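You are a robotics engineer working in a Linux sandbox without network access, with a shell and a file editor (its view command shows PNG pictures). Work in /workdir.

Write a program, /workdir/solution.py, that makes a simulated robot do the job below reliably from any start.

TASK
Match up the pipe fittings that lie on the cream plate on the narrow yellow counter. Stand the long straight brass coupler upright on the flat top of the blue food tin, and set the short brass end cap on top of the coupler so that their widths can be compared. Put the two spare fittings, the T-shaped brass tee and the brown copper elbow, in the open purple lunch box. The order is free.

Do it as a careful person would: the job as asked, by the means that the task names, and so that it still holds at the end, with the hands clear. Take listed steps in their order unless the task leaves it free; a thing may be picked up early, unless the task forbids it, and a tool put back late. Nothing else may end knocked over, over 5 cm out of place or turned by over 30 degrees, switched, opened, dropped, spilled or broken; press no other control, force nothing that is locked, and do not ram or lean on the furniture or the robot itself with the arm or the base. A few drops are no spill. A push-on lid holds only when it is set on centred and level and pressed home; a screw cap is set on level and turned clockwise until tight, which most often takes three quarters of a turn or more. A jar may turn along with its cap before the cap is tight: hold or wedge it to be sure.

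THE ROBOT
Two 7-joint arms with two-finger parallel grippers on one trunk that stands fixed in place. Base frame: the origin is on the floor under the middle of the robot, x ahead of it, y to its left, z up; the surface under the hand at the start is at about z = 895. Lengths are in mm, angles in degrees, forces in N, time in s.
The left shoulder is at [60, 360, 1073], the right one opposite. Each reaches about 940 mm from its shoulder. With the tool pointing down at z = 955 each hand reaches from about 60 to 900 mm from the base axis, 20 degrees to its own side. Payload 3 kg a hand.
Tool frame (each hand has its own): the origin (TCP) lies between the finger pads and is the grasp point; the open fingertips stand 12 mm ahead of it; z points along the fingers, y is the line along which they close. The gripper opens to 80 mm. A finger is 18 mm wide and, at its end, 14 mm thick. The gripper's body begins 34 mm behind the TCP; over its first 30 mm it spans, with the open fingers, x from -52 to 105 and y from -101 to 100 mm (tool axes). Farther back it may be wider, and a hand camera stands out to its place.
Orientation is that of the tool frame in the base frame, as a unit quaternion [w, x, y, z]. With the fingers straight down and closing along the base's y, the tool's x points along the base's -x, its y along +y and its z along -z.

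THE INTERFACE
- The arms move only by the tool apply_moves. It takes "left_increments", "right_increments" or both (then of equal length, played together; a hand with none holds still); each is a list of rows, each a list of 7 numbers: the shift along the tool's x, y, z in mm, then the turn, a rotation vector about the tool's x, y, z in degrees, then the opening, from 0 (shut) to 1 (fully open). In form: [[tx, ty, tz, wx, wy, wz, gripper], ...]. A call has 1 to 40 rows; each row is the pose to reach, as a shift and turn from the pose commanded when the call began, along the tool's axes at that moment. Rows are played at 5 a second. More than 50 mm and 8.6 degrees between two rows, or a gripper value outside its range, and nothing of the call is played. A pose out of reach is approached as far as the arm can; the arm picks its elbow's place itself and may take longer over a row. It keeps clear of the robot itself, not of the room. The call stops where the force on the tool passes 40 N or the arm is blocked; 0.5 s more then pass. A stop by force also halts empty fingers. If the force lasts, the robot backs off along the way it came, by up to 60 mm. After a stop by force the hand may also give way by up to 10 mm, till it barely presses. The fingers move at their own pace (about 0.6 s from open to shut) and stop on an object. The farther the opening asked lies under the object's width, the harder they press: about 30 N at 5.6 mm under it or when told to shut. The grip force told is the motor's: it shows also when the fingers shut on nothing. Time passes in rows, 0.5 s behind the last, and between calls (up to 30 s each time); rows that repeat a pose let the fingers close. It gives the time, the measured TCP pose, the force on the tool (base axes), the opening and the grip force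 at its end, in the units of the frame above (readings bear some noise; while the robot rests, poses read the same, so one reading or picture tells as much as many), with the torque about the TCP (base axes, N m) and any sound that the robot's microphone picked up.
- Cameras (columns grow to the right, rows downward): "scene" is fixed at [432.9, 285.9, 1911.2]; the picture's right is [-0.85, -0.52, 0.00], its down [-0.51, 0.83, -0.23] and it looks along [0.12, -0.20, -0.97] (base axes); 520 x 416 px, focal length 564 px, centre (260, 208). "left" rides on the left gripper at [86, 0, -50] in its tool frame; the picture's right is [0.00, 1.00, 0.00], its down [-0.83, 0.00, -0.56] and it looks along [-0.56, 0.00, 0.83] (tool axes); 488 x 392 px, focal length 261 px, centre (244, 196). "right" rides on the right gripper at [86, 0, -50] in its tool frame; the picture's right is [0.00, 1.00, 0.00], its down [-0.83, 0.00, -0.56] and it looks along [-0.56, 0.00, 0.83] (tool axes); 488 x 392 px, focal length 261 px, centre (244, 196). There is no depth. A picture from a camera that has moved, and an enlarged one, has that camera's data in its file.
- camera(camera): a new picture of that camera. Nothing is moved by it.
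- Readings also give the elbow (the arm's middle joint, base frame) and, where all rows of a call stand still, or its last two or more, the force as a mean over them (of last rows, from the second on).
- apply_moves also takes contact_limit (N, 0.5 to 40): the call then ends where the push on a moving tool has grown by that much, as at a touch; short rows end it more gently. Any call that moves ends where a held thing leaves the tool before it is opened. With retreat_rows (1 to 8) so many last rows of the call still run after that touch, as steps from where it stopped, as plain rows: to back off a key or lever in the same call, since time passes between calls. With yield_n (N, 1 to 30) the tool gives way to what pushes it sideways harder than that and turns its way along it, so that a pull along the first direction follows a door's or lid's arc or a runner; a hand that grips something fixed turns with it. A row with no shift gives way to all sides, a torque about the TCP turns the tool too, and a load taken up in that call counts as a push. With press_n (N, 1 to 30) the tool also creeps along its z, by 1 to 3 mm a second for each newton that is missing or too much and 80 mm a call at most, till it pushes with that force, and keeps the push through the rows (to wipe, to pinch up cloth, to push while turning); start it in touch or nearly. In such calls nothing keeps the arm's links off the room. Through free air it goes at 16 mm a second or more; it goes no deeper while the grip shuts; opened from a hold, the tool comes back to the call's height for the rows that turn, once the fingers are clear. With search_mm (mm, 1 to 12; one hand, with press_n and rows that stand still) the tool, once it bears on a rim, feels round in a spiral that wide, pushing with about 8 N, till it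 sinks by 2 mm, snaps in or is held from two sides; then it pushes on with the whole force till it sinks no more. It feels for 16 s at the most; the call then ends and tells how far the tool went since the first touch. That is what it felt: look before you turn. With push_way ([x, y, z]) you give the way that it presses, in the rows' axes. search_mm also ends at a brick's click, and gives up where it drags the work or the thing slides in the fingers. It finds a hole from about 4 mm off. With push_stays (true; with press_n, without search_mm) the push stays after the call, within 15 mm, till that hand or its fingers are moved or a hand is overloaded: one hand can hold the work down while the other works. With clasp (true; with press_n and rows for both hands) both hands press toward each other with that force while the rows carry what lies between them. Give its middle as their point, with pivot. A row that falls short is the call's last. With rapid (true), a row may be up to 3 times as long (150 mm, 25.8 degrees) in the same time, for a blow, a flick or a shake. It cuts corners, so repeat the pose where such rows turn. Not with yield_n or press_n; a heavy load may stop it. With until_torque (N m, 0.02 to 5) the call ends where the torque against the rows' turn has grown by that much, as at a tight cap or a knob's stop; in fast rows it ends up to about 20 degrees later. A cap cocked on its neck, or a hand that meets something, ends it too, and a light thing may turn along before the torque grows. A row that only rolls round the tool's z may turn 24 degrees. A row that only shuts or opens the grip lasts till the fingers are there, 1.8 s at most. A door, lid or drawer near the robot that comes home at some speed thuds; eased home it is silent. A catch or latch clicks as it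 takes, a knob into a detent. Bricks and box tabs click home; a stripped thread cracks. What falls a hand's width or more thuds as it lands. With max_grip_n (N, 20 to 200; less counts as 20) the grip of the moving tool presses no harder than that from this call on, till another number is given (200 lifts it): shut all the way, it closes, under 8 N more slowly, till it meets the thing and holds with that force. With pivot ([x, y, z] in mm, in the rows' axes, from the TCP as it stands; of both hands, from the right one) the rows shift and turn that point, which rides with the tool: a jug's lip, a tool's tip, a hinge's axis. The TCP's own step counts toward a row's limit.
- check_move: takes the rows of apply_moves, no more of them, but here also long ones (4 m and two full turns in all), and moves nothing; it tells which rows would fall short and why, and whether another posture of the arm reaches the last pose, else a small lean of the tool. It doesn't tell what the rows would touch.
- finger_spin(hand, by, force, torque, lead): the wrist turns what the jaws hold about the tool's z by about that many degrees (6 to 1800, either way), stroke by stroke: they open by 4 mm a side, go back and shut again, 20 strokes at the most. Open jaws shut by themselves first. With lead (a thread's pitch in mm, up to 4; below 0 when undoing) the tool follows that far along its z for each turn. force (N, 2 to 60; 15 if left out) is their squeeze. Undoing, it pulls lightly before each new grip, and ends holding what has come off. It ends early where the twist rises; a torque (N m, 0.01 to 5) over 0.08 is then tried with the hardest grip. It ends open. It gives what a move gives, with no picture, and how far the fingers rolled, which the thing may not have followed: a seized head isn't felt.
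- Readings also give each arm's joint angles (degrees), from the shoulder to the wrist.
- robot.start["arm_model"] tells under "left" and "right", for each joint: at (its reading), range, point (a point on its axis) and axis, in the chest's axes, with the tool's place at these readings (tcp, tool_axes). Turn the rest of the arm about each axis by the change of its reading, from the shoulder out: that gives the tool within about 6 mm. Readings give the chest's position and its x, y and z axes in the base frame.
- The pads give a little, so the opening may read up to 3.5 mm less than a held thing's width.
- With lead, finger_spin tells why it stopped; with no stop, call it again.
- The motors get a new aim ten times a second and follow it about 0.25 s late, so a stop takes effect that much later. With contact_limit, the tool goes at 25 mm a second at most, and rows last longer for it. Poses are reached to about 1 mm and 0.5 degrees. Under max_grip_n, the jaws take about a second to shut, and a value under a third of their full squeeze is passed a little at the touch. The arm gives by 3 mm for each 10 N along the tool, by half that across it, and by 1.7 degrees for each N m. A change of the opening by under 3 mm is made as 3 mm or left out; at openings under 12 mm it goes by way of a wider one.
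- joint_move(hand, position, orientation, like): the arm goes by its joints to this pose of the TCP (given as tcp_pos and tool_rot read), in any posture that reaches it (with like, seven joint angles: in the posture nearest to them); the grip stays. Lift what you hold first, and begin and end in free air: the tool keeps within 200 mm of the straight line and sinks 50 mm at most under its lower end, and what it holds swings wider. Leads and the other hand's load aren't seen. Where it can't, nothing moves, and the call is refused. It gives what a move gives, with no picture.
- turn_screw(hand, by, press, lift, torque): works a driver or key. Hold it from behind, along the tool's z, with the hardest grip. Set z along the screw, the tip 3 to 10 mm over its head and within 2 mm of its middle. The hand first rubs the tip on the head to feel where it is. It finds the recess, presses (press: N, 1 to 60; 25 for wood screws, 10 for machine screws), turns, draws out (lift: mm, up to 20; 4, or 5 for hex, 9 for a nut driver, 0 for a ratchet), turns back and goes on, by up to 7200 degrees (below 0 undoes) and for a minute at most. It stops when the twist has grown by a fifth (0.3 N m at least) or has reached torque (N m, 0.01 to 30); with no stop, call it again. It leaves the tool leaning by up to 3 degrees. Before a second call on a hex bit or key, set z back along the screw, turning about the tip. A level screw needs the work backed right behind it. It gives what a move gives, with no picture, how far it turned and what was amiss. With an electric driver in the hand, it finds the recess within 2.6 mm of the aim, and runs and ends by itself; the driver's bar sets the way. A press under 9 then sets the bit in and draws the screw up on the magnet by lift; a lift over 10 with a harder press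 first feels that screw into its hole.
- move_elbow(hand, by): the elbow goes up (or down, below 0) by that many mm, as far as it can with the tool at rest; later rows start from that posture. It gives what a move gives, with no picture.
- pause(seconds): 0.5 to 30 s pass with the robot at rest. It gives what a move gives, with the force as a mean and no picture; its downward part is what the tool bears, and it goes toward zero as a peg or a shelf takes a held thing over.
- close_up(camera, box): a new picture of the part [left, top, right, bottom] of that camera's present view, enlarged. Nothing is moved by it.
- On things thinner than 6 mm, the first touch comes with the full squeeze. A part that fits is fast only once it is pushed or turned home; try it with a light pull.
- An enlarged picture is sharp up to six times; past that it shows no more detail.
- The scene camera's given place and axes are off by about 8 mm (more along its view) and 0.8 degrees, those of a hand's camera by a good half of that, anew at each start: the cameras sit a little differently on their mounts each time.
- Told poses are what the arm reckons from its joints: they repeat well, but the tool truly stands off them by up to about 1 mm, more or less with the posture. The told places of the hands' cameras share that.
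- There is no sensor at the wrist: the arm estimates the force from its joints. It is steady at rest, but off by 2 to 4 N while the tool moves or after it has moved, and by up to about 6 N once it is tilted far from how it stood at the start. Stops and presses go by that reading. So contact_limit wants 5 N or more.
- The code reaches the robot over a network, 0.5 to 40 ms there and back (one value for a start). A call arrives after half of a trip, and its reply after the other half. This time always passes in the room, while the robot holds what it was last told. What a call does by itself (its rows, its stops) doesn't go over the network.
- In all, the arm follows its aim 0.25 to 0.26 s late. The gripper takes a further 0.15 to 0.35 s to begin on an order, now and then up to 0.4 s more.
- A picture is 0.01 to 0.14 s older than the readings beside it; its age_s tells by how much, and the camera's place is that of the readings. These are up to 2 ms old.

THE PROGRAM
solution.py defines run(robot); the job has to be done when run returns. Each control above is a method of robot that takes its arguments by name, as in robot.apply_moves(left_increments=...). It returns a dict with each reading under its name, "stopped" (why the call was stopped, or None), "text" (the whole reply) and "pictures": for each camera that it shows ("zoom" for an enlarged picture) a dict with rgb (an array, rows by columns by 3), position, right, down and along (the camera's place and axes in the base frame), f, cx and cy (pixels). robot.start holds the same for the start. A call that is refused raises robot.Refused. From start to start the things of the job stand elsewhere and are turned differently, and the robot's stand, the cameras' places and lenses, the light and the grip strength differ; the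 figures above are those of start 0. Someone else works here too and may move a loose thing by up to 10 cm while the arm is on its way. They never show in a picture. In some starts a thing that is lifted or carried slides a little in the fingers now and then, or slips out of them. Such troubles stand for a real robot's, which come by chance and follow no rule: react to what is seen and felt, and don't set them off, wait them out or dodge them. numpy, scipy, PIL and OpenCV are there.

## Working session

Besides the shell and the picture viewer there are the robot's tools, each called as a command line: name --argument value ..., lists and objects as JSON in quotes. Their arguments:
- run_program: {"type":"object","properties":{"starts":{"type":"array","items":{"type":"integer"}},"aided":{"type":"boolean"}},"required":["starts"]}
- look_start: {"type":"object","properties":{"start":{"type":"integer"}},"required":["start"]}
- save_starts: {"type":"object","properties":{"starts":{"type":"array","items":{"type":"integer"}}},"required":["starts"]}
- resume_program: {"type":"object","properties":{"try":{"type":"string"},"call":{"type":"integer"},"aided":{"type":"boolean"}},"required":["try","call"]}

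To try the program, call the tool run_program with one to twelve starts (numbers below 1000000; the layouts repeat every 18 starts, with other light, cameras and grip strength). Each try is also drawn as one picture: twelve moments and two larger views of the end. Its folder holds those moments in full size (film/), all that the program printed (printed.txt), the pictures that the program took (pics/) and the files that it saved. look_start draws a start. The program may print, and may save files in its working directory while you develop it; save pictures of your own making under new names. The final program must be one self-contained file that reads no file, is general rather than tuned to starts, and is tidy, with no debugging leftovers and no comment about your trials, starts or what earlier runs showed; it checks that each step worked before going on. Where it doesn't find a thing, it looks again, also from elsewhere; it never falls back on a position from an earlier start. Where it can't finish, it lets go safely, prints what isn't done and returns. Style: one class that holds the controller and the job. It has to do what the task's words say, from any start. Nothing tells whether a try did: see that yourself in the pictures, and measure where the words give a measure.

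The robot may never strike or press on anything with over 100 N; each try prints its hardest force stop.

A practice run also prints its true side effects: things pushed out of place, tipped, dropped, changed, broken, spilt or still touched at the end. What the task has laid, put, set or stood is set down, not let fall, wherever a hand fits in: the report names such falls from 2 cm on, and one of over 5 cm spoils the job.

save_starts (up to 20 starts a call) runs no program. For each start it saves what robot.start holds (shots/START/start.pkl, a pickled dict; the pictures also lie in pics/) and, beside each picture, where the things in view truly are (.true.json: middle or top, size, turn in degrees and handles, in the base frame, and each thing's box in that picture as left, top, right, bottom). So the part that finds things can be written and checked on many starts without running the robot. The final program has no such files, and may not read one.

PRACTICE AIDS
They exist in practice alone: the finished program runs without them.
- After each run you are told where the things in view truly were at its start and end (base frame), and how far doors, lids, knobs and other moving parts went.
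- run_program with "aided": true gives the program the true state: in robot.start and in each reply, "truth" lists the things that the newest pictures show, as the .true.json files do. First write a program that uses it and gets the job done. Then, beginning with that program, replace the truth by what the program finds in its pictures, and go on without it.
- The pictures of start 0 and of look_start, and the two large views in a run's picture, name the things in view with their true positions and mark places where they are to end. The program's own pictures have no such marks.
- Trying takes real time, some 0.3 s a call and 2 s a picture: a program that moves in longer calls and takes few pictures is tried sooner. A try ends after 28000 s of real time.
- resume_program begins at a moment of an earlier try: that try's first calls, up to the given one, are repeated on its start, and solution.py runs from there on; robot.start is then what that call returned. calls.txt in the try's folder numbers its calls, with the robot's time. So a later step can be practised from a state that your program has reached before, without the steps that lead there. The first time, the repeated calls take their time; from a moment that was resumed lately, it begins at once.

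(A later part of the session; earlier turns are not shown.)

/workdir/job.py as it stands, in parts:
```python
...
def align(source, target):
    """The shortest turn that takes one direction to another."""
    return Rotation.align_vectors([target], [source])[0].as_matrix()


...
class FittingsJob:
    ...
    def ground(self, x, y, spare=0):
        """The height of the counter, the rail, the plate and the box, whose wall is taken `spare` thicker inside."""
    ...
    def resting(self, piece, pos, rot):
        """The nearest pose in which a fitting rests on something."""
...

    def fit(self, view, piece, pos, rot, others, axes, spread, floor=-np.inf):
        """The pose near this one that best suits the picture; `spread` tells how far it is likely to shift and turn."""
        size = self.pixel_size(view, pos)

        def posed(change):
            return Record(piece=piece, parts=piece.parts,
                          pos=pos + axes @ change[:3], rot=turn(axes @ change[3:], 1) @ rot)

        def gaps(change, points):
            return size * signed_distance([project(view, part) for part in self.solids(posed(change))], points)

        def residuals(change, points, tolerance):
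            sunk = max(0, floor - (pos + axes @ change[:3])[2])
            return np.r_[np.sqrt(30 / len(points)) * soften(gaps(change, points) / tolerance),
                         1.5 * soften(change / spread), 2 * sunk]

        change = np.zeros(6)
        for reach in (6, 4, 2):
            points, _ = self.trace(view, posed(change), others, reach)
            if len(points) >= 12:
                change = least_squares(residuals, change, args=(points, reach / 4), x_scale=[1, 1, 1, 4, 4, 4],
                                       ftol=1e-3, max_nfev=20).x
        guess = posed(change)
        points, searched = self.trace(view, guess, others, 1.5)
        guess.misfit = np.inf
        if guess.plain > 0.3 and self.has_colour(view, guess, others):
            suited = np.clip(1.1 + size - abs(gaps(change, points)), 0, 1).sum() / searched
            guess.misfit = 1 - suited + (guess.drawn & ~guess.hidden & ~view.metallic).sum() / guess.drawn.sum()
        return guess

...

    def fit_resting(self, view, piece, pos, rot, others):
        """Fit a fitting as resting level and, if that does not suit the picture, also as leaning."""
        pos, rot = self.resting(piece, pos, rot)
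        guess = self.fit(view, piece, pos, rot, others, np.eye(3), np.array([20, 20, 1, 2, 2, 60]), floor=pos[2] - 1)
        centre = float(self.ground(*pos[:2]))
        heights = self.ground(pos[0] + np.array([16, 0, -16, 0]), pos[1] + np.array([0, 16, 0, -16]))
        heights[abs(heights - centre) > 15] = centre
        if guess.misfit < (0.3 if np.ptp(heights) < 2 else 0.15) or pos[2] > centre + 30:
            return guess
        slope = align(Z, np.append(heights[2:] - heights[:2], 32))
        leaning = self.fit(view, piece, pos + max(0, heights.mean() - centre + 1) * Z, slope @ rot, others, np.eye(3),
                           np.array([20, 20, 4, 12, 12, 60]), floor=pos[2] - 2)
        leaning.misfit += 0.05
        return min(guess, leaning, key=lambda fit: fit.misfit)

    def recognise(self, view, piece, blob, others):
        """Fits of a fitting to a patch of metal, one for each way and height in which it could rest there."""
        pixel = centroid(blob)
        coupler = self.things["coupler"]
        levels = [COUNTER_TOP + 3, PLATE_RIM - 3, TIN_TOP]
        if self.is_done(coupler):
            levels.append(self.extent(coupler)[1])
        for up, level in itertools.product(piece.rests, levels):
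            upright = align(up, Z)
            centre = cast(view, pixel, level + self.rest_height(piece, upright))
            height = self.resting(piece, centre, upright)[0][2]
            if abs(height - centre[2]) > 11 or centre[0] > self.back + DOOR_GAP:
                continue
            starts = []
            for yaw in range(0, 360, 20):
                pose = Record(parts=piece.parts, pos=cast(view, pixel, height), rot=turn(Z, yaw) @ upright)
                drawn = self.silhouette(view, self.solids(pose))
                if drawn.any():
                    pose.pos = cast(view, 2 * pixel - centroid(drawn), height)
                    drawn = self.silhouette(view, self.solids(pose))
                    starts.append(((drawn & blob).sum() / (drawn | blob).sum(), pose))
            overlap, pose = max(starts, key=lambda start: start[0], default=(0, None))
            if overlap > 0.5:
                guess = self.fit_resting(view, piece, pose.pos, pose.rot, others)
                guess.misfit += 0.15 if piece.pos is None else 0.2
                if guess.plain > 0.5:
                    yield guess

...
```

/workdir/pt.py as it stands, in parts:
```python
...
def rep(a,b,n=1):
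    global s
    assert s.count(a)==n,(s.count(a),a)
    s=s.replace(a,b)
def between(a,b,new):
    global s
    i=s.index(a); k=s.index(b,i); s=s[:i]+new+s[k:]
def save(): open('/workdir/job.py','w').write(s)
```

```bash
cd /workdir && cat show.py && cat replay.py && cat dev.py && python3 show.py 024_start5114:99 024_start5114:100 024_start5114:87 024_start5114:88
```

```text
from replay import *
ims=[]
for a in sys.argv[1:]:
    d,c=a.split(':'); full=c.endswith('f'); c=int(c.rstrip('f'))
    r=[r for r in records('/workdir/runs/'+d) if r['call']==c][0]; j=replay(r); v=j.view
    print(a,[t.name for t in j.seen],*j.mis)
    if full: ims.append(cv2.imread(r['files'][0])); continue
    im=np.ascontiguousarray(v.rgb[...,::-1].clip(0,255).astype(np.uint8))
    def ol(m,col): cv2.drawContours(im,cv2.findContours(m.astype(np.uint8),cv2.RETR_LIST,cv2.CHAIN_APPROX_NONE)[0],-1,col,1)
    ol(v.metal,(255,255,0)); ol(v.copper,(255,0,255))
    for p in j.pieces:
        g=[g for g in j.guesses if g.piece is p and np.isfinite(g.misfit)]
        if g: g=min(g,key=lambda g:g.misfit); ol(g.drawn,(0,255,0) if p in j.seen else (0,0,255)); print('   ',p.name,g.pos,round(g.misfit,2),round(g.plain,2))
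    s=min(488/im.shape[1],392/im.shape[0]); im=cv2.resize(im,None,fx=s,fy=s); o=np.zeros((392,488,3),np.uint8); o[:im.shape[0],:im.shape[1]]=im[:392,:488]; ims.append(o)
while len(ims)%3 and len(ims)>3: ims.append(ims[0]*0)
cv2.imwrite('/workdir/pics/z.png',np.vstack([np.hstack(ims[k:k+3]) for k in range(0,len(ims),3)]))
import sys,pickle,glob,os,time,json
import numpy as np,cv2
sys.path.insert(0,'/workdir')
import job as J, callpic
from PIL import Image
np.set_printoptions(suppress=True,precision=1,linewidth=200)
N={'coupler':'pipe coupler','cap':'pipe cap','tee':'pipe tee','elbow':'pipe elbow','tin':'food tin','box':'lunch box','plate':'enamel plate'}
def pic(path):
    d=json.load(open(path[:-4]+'.json')); d['rgb']=np.array(Image.open(path).convert('RGB')); return d
def records(d):
    R=[]
    with open(d+'/states.pkl','rb') as f:
        while True:
            try: R.append(pickle.load(f))
            except EOFError: break
    fs=callpic.pics(d)[1]
    for r in R: r['files']=fs[r['pic']:r['pic']+2]; r['run']=os.path.basename(d)
    return R
class Fake:
    def __init__(s,files): s.files=list(files)
    def camera(s,camera): return {'pictures':{camera:pic(s.files.pop(0))}}
    def close_up(s,camera,box): return {'pictures':{'zoom':pic(s.files.pop(0))}}
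class Rep(J.FittingsJob):
    def fit(s,*a,**k):
        g=super().fit(*a,**k); s.mis.append(f"{g.piece.name[:3]}{g.misfit:.2f}"); s.guesses.append(g); return g
    def find_pieces(s,view):
        s.view=view; return super().find_pieces(view)
def replay(r):
    j=Rep.__new__(Rep); j.__dict__.update(pickle.loads(r['state'])); j.robot=Fake(r['files']); j.mis=[]; j.guesses=[]
    for p in j.pieces:
        for k,v in J.FITTINGS[p.name].items(): setattr(p,k,v)
        p.__dict__.setdefault('balked',[])
        if r['run']<'015' and r['k'].get('holders',True) and not j.load and p.seen<j.handlings and not j.is_done(p): p.seen=-1
    for k,v in getattr(J,'_DEFAULTS',{}).items(): j.__dict__.setdefault(k,v)
    for c in j.cameras.values(): c.__dict__.setdefault('gains',np.ones(3,np.float32))
    j.seen=j.observe(r["hand"],*r["a"],**r["k"]); return j
def judge(r):
    t0=time.time(); j=replay(r); out=[]; n=0
    for p in j.pieces:
        T=r['truth'].get(N[p.name])
        if T is None or (j.load and j.load.piece is p): continue
        c=np.array(T['centre'],float); px=J.project(j.view,c); m=16/j.pixel_size(j.view,c); H,W=j.view.metal.shape
        vis=m<px[0]<W-m and m<px[1]<H-m and j.view.metallic[int(px[1])-6:int(px[1])+7,int(px[0])-6:int(px[0])+7].any()
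        n+=vis
        if p in j.seen:
            if np.abs(p.pos-c).max()>6: out.append(('WRONG',r['run'],r['call'],p.name,(p.pos-c).round(),T['tilt']))
        elif vis: out.append(('MISS',r['run'],r['call'],p.name,c,T['tilt'],[x for x in j.mis if x.startswith(p.name[:3])][:5]))
    return out,n,time.time()-t0
if __name__=='__main__':
    import multiprocessing as mp
    cv2.setNumThreads(1)
    R=[r for a in sys.argv[1:] for d in sorted(glob.glob(f'/workdir/runs/{a}')) for r in records(d)]
    with mp.Pool(2) as P: O=P.map(judge,R,4)
    bad=[o for x in O for o in x[0]]; print(len(R),'views',sum(x[1] for x in O),'visible',sum(b[0]=='MISS' for b in bad),'missed',sum(b[0]=='WRONG' for b in bad),'wrong; time',round(np.mean([x[2] for x in O]),2),round(max(x[2] for x in O),1))
    G={}
    for b in bad: G.setdefault((b[0],b[1],b[3],tuple((b[4]/15).round())),[]).append(b)
    for k,v in G.items(): print(len(v),'x',*v[0],'@',*[b[2] for b in v[1:6]])


# ---- development logging
import time as _time, traceback as _tb
_N={'coupler':'pipe coupler','cap':'pipe cap','tee':'pipe tee','elbow':'pipe elbow','tin':'food tin','box':'lunch box','plate':'enamel plate'}
def _say(*a):
    with np.printoptions(suppress=True,precision=1,linewidth=250), open('log.txt','a') as f: print(*a,file=f)
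class _Spy:
    def __init__(s,r): s.r=r; s.start=r.start; s.Refused=r.Refused; s.n=0; s.pics=0; s.truth={}; s.t=0
    def __getattr__(s,name):
        def call(**k):
            s.n+=1; rep=getattr(s.r,name)(**k)
            if name in ('camera','close_up'): s.pics+=1
            for t in rep.get('truth') or []: s.truth[t['name']]=t
            if name=='apply_moves':
                h=[x for x in k if x.endswith('_increments')][0][:-11]; s.t=rep['time']
                _say(s.n,f"{rep['time']:.1f}",h[0],len(k[h+'_increments']),s.job.__class__.pose(Record(frame=lambda hh:(np.array(rep[h+'_tcp_pos']),Rotation.from_quat(np.roll(rep[h+'_tool_rot'],-1)).as_matrix())),h),'op',rep[h+'_opening'],rep[h+'_grasp_force'],'F',rep[h+'_force'],k.get('contact_limit',''),(rep['stopped'] or '')[:110],[l for l in rep['text'].split('\n') if 'sound' in l or 'short' in l] or '')
            elif name=='check_move' and 'short' in rep['text']: _say(s.n,'check',rep['text'][:200].replace('\n',' '))
            return rep
        return call
class Dev(FittingsJob):
    def tell(s,t):
        T=s.robot.truth.get(_N[t.name]); o=f"{t.name}"
        if t.pos is None: return o+':None'
        with np.printoptions(suppress=True,precision=1):
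            o+=f"{t.pos}"
            if t in s.pieces: o+=f"t{np.degrees(np.arccos(np.clip(t.rot[2,2],-1,1))):.0f}"
            if T: o+=f"e{(t.pos-T['centre'])[:3 if t in s.pieces else 2]}"+(f"T{T['tilt']}" if T['tilt'] else '')
        return o
    def fit(s,*a,**k):
        g=super().fit(*a,**k); s.mis.append(f"{g.piece.name[:3]}{g.misfit:.2f}"); return g
    def observe(s,hand,*a,**k):
        import pickle
        st=pickle.dumps({x:v for x,v in vars(s).items() if x in('reading','load','handlings','back','ends','opening','cameras','pieces','holders','plate','tin','box','things')}|{'reading':{x:v for x,v in s.reading.items() if x not in('pictures','truth')}}); n0=s.robot.pics
        s.mis=[]; seen=super().observe(hand,*a,**k)
        with open('states.pkl','ab') as f: pickle.dump(dict(state=st,hand=hand,a=a,k=k,pic=n0,call=s.robot.n,truth=dict(s.robot.truth),seen=[t.name for t in seen]),f)
        _say(s.robot.n,'  SEE',*[s.tell(t) for t in seen if not (s.load and s.load.piece is t)],*(['LOAD',s.tell(s.load.piece),s.load.pos] if s.load else []),'|',*s.mis[:10]); return seen
    def calibrate(s,hand,p):
        r=super().calibrate(hand,p); _say('cal',hand,r,s.cameras[hand].error,100*s.cameras[hand].gains); return r
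    def find_back(s,*a):
        super().find_back(*a); _say('counter',s.back,s.ends,*[s.tell(t) for t in (s.plate,s.tin,s.box)])
    def choose_way(s,hand,piece):
        t=_time.process_time(); r=super().choose_way(hand,piece); _say('WAY',piece.name,r[0] if r else 'X',r and r[1] and r[1].places[0],f'{_time.process_time()-t:.1f}s'); return r
    def attempt(s,what,step,*a):
        def logged(*a):
            try: step(*a)
            except (RuntimeError,s.robot.Refused) as e: _say('FAIL',what,e); raise
        _say('STEP',what); super().attempt(what,logged,*a)
def run(robot):
    spy=_Spy(robot); job=spy.job=globals().get('Test',Dev)(spy)
    try: job.run()
    except Exception: print(_tb.format_exc()[-900:])
    print('calls',spy.n,'time',spy.t)Traceback (most recent call last):
  File "/workdir/show.py", line 5, in <module>
    r=[r for r in records('/workdir/runs/'+d) if r['call']==c][0]; j=replay(r); v=j.view
      ~~~~~~~~~~~~~~~~~~~~~~~~~~~~~~~~~~~~~~~~~~~~~~~~~~~~~~~~^^^
IndexError: list index out of range
```

```bash
cd /workdir && python3 show.py 024_start5114:100 024_start5114:88 024_start5114:106 024_start5114:100f 024_start5114:134 024_start5114:137
```

```text
024_start5114:100 ['tin', 'cap', 'coupler'] cou0.46 cap0.04 couinf couinf couinf couinf
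    coupler [ 624.8 -361.5 1015.8] 0.46 0.6
    cap [ 631.  -361.9 1044.8] 0.04 0.74
024_start5114:88 ['tin', 'cap', 'coupler'] cap0.04 cap0.23 cou0.16
    coupler [ 630.7 -362.3 1016.1] 0.16 1.0
    cap [ 607.4 -362.6 1088.1] 0.04 0.8
024_start5114:106 ['cap', 'coupler'] cou0.28 cap0.03
    coupler [ 631.9 -361.8 1016.2] 0.28 0.54
    cap [ 631.3 -361.9 1044.5] 0.03 0.72
024_start5114:100f ['tin', 'cap', 'coupler'] cou0.46 cap0.04 couinf couinf couinf couinf
024_start5114:134 ['cap'] cou0.56 cap0.02
    coupler [ 624.9 -361.7 1015.9] 0.56 0.49
    cap [ 631.  -361.8 1044.6] 0.02 0.72
024_start5114:137 ['cap', 'coupler'] cou0.02 cap0.02
    coupler [ 632.  -361.9 1016. ] 0.02 0.48
    cap [ 631.  -361.8 1044.6] 0.02 0.53
```

View /workdir/pics/z.png

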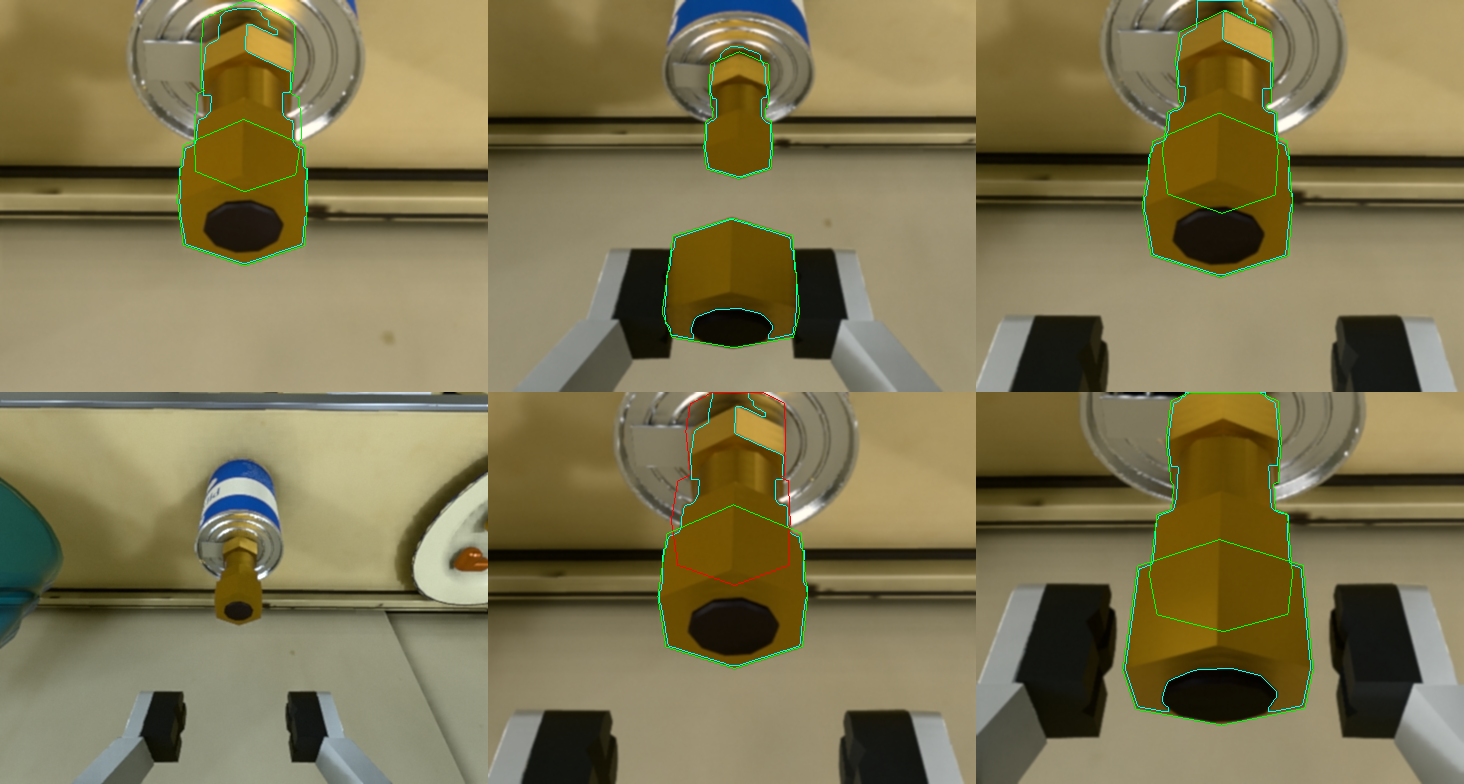

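```bash
cd /workdir && cp job.py job_024.py && python3 replay.py '024_*' '016_*' | tail -30 && python3 - <<'E'
from pt import *
rep('''    def fit(self, view, piece, pos, rot, others, axes, spread, floor=-np.inf):
''','''    def fit(self, view, piece, pos, rot, others, axes, spread, floor=-np.inf, reaches=(6, 4, 2)):
''')
rep('''        for reach in (6, 4, 2):
''','''        for reach in reaches:
''')
between('''    def fit_resting(self''','''    def recognise(self''','''    def fit_resting(self, view, piece, pos, rot, others):
        """Fit a fitting as resting level; if that does not suit the picture, try it in a second way."""
        pos, rot = self.resting(piece, pos, rot)
        level = np.array([20, 20, 1, 2, 2, 60])
        guess = self.fit(view, piece, pos, rot, others, np.eye(3), level, floor=pos[2] - 1)
        centre = float(self.ground(*pos[:2]))
        heights = self.ground(pos[0] + np.array([16, 0, -16, 0]), pos[1] + np.array([0, 16, 0, -16]))
        heights[abs(heights - centre) > 15] = centre
        on_tin = pos[2] > centre + 30
        if guess.misfit < (0.15 if on_tin or np.ptp(heights) > 2 else 0.3):
            return guess
        if on_tin:      # the lid mirrors the fitting, which can draw a wide search astray
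            second = self.fit(view, piece, pos, rot, others, np.eye(3), level, floor=pos[2] - 1, reaches=(2, 2))
        else:           # it may lean
            slope = align(Z, np.append(heights[2:] - heights[:2], 32))
            second = self.fit(view, piece, pos + max(0, heights.mean() - centre + 1) * Z, slope @ rot, others,
                              np.eye(3), np.array([20, 20, 4, 12, 12, 60]), floor=pos[2] - 2)
            second.misfit += 0.05
        return min(guess, second, key=lambda fit: fit.misfit)

''')
save()
E
cat pt.py; sed -n '/def fit_resting/,/def recognise/p' job.py; python3 show.py 024_start5114:100 024_start5114:128 024_start5114:156 024_start5114:276 024_start5114:304; python3 replay.py '024_*' '016_*' | tail -30
```

```text
1 x MISS 024_start5137 80 tee [648. -28. 911.] 0 ['teeinf', 'teeinf', 'teeinf', 'teeinf'] @
1 x MISS 024_start5137 139 elbow [711. -31. 909.] 0 ['elbinf', 'elbinf'] @
2 x MISS 024_start56 84 elbow [711. -80. 909.] 0 ['elbinf', 'elbinf'] @ 141
2 x MISS 016_start54 87 elbow [711.  19. 909.] 0 ['elbinf', 'elbinf'] @ 143
1 x MISS 016_start55 100 coupler [ 737. -274. 1016.] 0 ['cou0.66', 'couinf', 'couinf', 'couinf', 'couinf'] @
1 x MISS 016_start55 141 elbow [711. -80. 909.] 0 ['elbinf', 'elbinf'] @
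3 x MISS 016_start56 85 elbow [711. -80. 909.] 0 ['elbinf', 'elbinf'] @ 111 204
36 x WRONG 016_start56 105 tee [-6. -7. 13.] 0 @ 111 115 124 128 131
2 x WRONG 016_start56 105 elbow [-2. -8. 10.] 0 @ 192
1 x WRONG 016_start56 115 elbow [ 9. -6.  9.] 0 @
6 x WRONG 016_start56 146 tee [ 5. -9. 10.] 0 @ 160 172 281 295 334
13 x WRONG 016_start56 176 elbow [-6. -6. 13.] 0 @ 182 185 201 211 220
1 x MISS 016_start56 242 elbow [713. -78. 909.] 0 ['elb0.82', 'elb0.74', 'elb0.62', 'elb0.56', 'elb0.82'] @
9 x MISS 016_start56 281 elbow [700. -34. 909.] 0 ['elbinf', 'elbinf'] @ 289 295 303 307 326
1 x MISS 016_start56 315 tee [648. -78. 911.] 0 ['tee1.59', 'tee1.58'] @
2 x WRONG 016_start56 351 elbow [ 6. -4.  7.] 0 @ 411
1 x MISS 016_start57 140 elbow [761. -81. 909.] 0 ['elbinf', 'elbinf'] @
1 x MISS 016_start58 141 elbow [711. -80. 909.] 0 ['elbinf', 'elbinf'] @
1 x MISS 016_start59 14 cap [635. -10. 909.] 0 ['cap0.70', 'cap0.66', 'cap0.73', 'cap0.51', 'cap0.82'] @
1 x MISS 016_start59 140 elbow [711. -80. 909.] 0 ['elbinf', 'elbinf'] @
1 x MISS 016_start60 143 elbow [661.  19. 909.] 0 ['elbinf', 'elbinf'] @
1 x MISS 016_start61 14 cap [635.  40. 909.] 0 ['cap0.76', 'cap0.75', 'cap0.73', 'cap0.55', 'cap0.77'] @
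1 x MISS 016_start61 140 elbow [711. -31. 909.] 0 ['elbinf', 'elbinf'] @
2 x MISS 016_start62 83 elbow [661. -31. 909.] 0 ['elbinf', 'elbinf'] @ 140
1 x MISS 016_start63 141 elbow [711. -31. 909.] 0 ['elbinf', 'elbinf'] @
1 x MISS 016_start64 143 elbow [711.  19. 909.] 0 ['elbinf', 'elbinf'] @
1 x MISS 016_start64 160 tee [688. 322. 910.] 0 ['tee0.51', 'tee0.51'] @
1 x WRONG 016_start64 221 tee [ 6. -1. -0.] 0 @
1 x MISS 016_start65 83 tee [648. -29. 911.] 0 ['teeinf', 'teeinf'] @
1 x MISS 016_start65 140 elbow [711. -30. 909.] 0 ['elbinf', 'elbinf'] @
s=open('/workdir/job.py').read()
def rep(a,b,n=1):
    global s
    assert s.count(a)==n,(s.count(a),a)
    s=s.replace(a,b)
def between(a,b,new):
    global s
    i=s.index(a); k=s.index(b,i); s=s[:i]+new+s[k:]
def save(): open('/workdir/job.py','w').write(s)
    def fit_resting(self, view, piece, pos, rot, others):
        """Fit a fitting as resting level; if that does not suit the picture, try it in a second way."""
        pos, rot = self.resting(piece, pos, rot)
        level = np.array([20, 20, 1, 2, 2, 60])
        guess = self.fit(view, piece, pos, rot, others, np.eye(3), level, floor=pos[2] - 1)
        centre = float(self.ground(*pos[:2]))
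        heights = self.ground(pos[0] + np.array([16, 0, -16, 0]), pos[1] + np.array([0, 16, 0, -16]))
        heights[abs(heights - centre) > 15] = centre
        on_tin = pos[2] > centre + 30
        if guess.misfit < (0.15 if on_tin or np.ptp(heights) > 2 else 0.3):
            return guess
        if on_tin:      # the lid mirrors the fitting, which can draw a wide search astray
            second = self.fit(view, piece, pos, rot, others, np.eye(3), level, floor=pos[2] - 1, reaches=(2, 2))
        else:           # it may lean
            slope = align(Z, np.append(heights[2:] - heights[:2], 32))
            second = self.fit(view, piece, pos + max(0, heights.mean() - centre + 1) * Z, slope @ rot, others,
                              np.eye(3), np.array([20, 20, 4, 12, 12, 60]), floor=pos[2] - 2)
            second.misfit += 0.05
        return min(guess, second, key=lambda fit: fit.misfit)

    def recognise(self, view, piece, blob, others):
024_start5114:100 ['tin', 'cap', 'coupler'] cou0.46 cou0.26 cap0.04 couinf couinf couinf couinf
    coupler [ 632.  -361.7 1016.1] 0.26 0.57
    cap [ 631.  -361.9 1044.8] 0.04 0.74
024_start5114:128 ['tin', 'cap', 'coupler'] cou0.45 cou0.25 cap0.04 couinf couinf couinf couinf
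    coupler [ 631.7 -361.6 1016.1] 0.25 0.57
    cap [ 630.5 -362.1 1044.9] 0.04 0.74
024_start5114:156 ['tin', 'cap', 'coupler'] cou0.46 cou0.25 cap0.03 couinf couinf couinf couinf
    coupler [ 631.7 -362.1 1015.5] 0.25 0.55
    cap [ 630.8 -361.7 1044.5] 0.03 0.74
024_start5114:276 ['tin', 'cap', 'coupler'] cou0.45 cou0.46 cap0.04 couinf couinf couinf couinf
    coupler [ 624.7 -361.5 1015.8] 0.45 0.6
    cap [ 630.1 -361.7 1044.5] 0.04 0.72
024_start5114:304 ['tin', 'cap', 'coupler'] cou0.49 cou0.24 cap0.04 couinf couinf couinf couinf
    coupler [ 631.9 -361.7 1016.1] 0.24 0.58
    cap [ 631.1 -361.7 1044.7] 0.04 0.73
1 x WRONG 024_start5114 276 coupler [-8. -1. -0.] 0 @
1 x MISS 024_start5137 80 tee [648. -28. 911.] 0 ['teeinf', 'teeinf', 'teeinf', 'teeinf'] @
1 x MISS 024_start5137 139 elbow [711. -31. 909.] 0 ['elbinf', 'elbinf'] @
2 x MISS 024_start56 84 elbow [711. -80. 909.] 0 ['elbinf', 'elbinf'] @ 141
2 x MISS 016_start54 87 elbow [711.  19. 909.] 0 ['elbinf', 'elbinf'] @ 143
1 x MISS 016_start55 141 elbow [711. -80. 909.] 0 ['elbinf', 'elbinf'] @
3 x MISS 016_start56 85 elbow [711. -80. 909.] 0 ['elbinf', 'elbinf'] @ 111 204
36 x WRONG 016_start56 105 tee [-6. -7. 13.] 0 @ 111 115 124 128 131
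2 x WRONG 016_start56 105 elbow [-2. -8. 10.] 0 @ 192
1 x WRONG 016_start56 115 elbow [ 9. -6.  9.] 0 @
6 x WRONG 016_start56 146 tee [ 5. -9. 10.] 0 @ 160 172 281 295 334
13 x WRONG 016_start56 176 elbow [-6. -6. 13.] 0 @ 182 185 201 211 220
1 x MISS 016_start56 242 elbow [713. -78. 909.] 0 ['elb0.82', 'elb0.74', 'elb0.62', 'elb0.56', 'elb0.82'] @
9 x MISS 016_start56 281 elbow [700. -34. 909.] 0 ['elbinf', 'elbinf'] @ 289 295 303 307 326
1 x MISS 016_start56 315 tee [648. -78. 911.] 0 ['tee1.59', 'tee1.58'] @
2 x WRONG 016_start56 351 elbow [ 6. -4.  7.] 0 @ 411
1 x MISS 016_start57 140 elbow [761. -81. 909.] 0 ['elbinf', 'elbinf'] @
1 x MISS 016_start58 141 elbow [711. -80. 909.] 0 ['elbinf', 'elbinf'] @
1 x MISS 016_start59 14 cap [635. -10. 909.] 0 ['cap0.70', 'cap0.66', 'cap0.73', 'cap0.51', 'cap0.82'] @
1 x MISS 016_start59 140 elbow [711. -80. 909.] 0 ['elbinf', 'elbinf'] @
1 x MISS 016_start60 143 elbow [661.  19. 909.] 0 ['elbinf', 'elbinf'] @
1 x MISS 016_start61 14 cap [635.  40. 909.] 0 ['cap0.76', 'cap0.75', 'cap0.73', 'cap0.55', 'cap0.77'] @
1 x MISS 016_start61 140 elbow [711. -31. 909.] 0 ['elbinf', 'elbinf'] @
2 x MISS 016_start62 83 elbow [661. -31. 909.] 0 ['elbinf', 'elbinf'] @ 140
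1 x MISS 016_start63 141 elbow [711. -31. 909.] 0 ['elbinf', 'elbinf'] @
1 x MISS 016_start64 143 elbow [711.  19. 909.] 0 ['elbinf', 'elbinf'] @
1 x MISS 016_start64 160 tee [688. 322. 910.] 0 ['tee0.51', 'tee0.51'] @
1 x WRONG 016_start64 221 tee [ 6. -1. -0.] 0 @
1 x MISS 016_start65 83 tee [648. -29. 911.] 0 ['teeinf', 'teeinf'] @
1 x MISS 016_start65 140 elbow [711. -30. 909.] 0 ['elbinf', 'elbinf'] @
```

```bash
cd /workdir && cat job.py dev.py > solution.py && python3 -c "import ast;ast.parse(open('solution.py').read())" && echo ok
```

```text
ok
```

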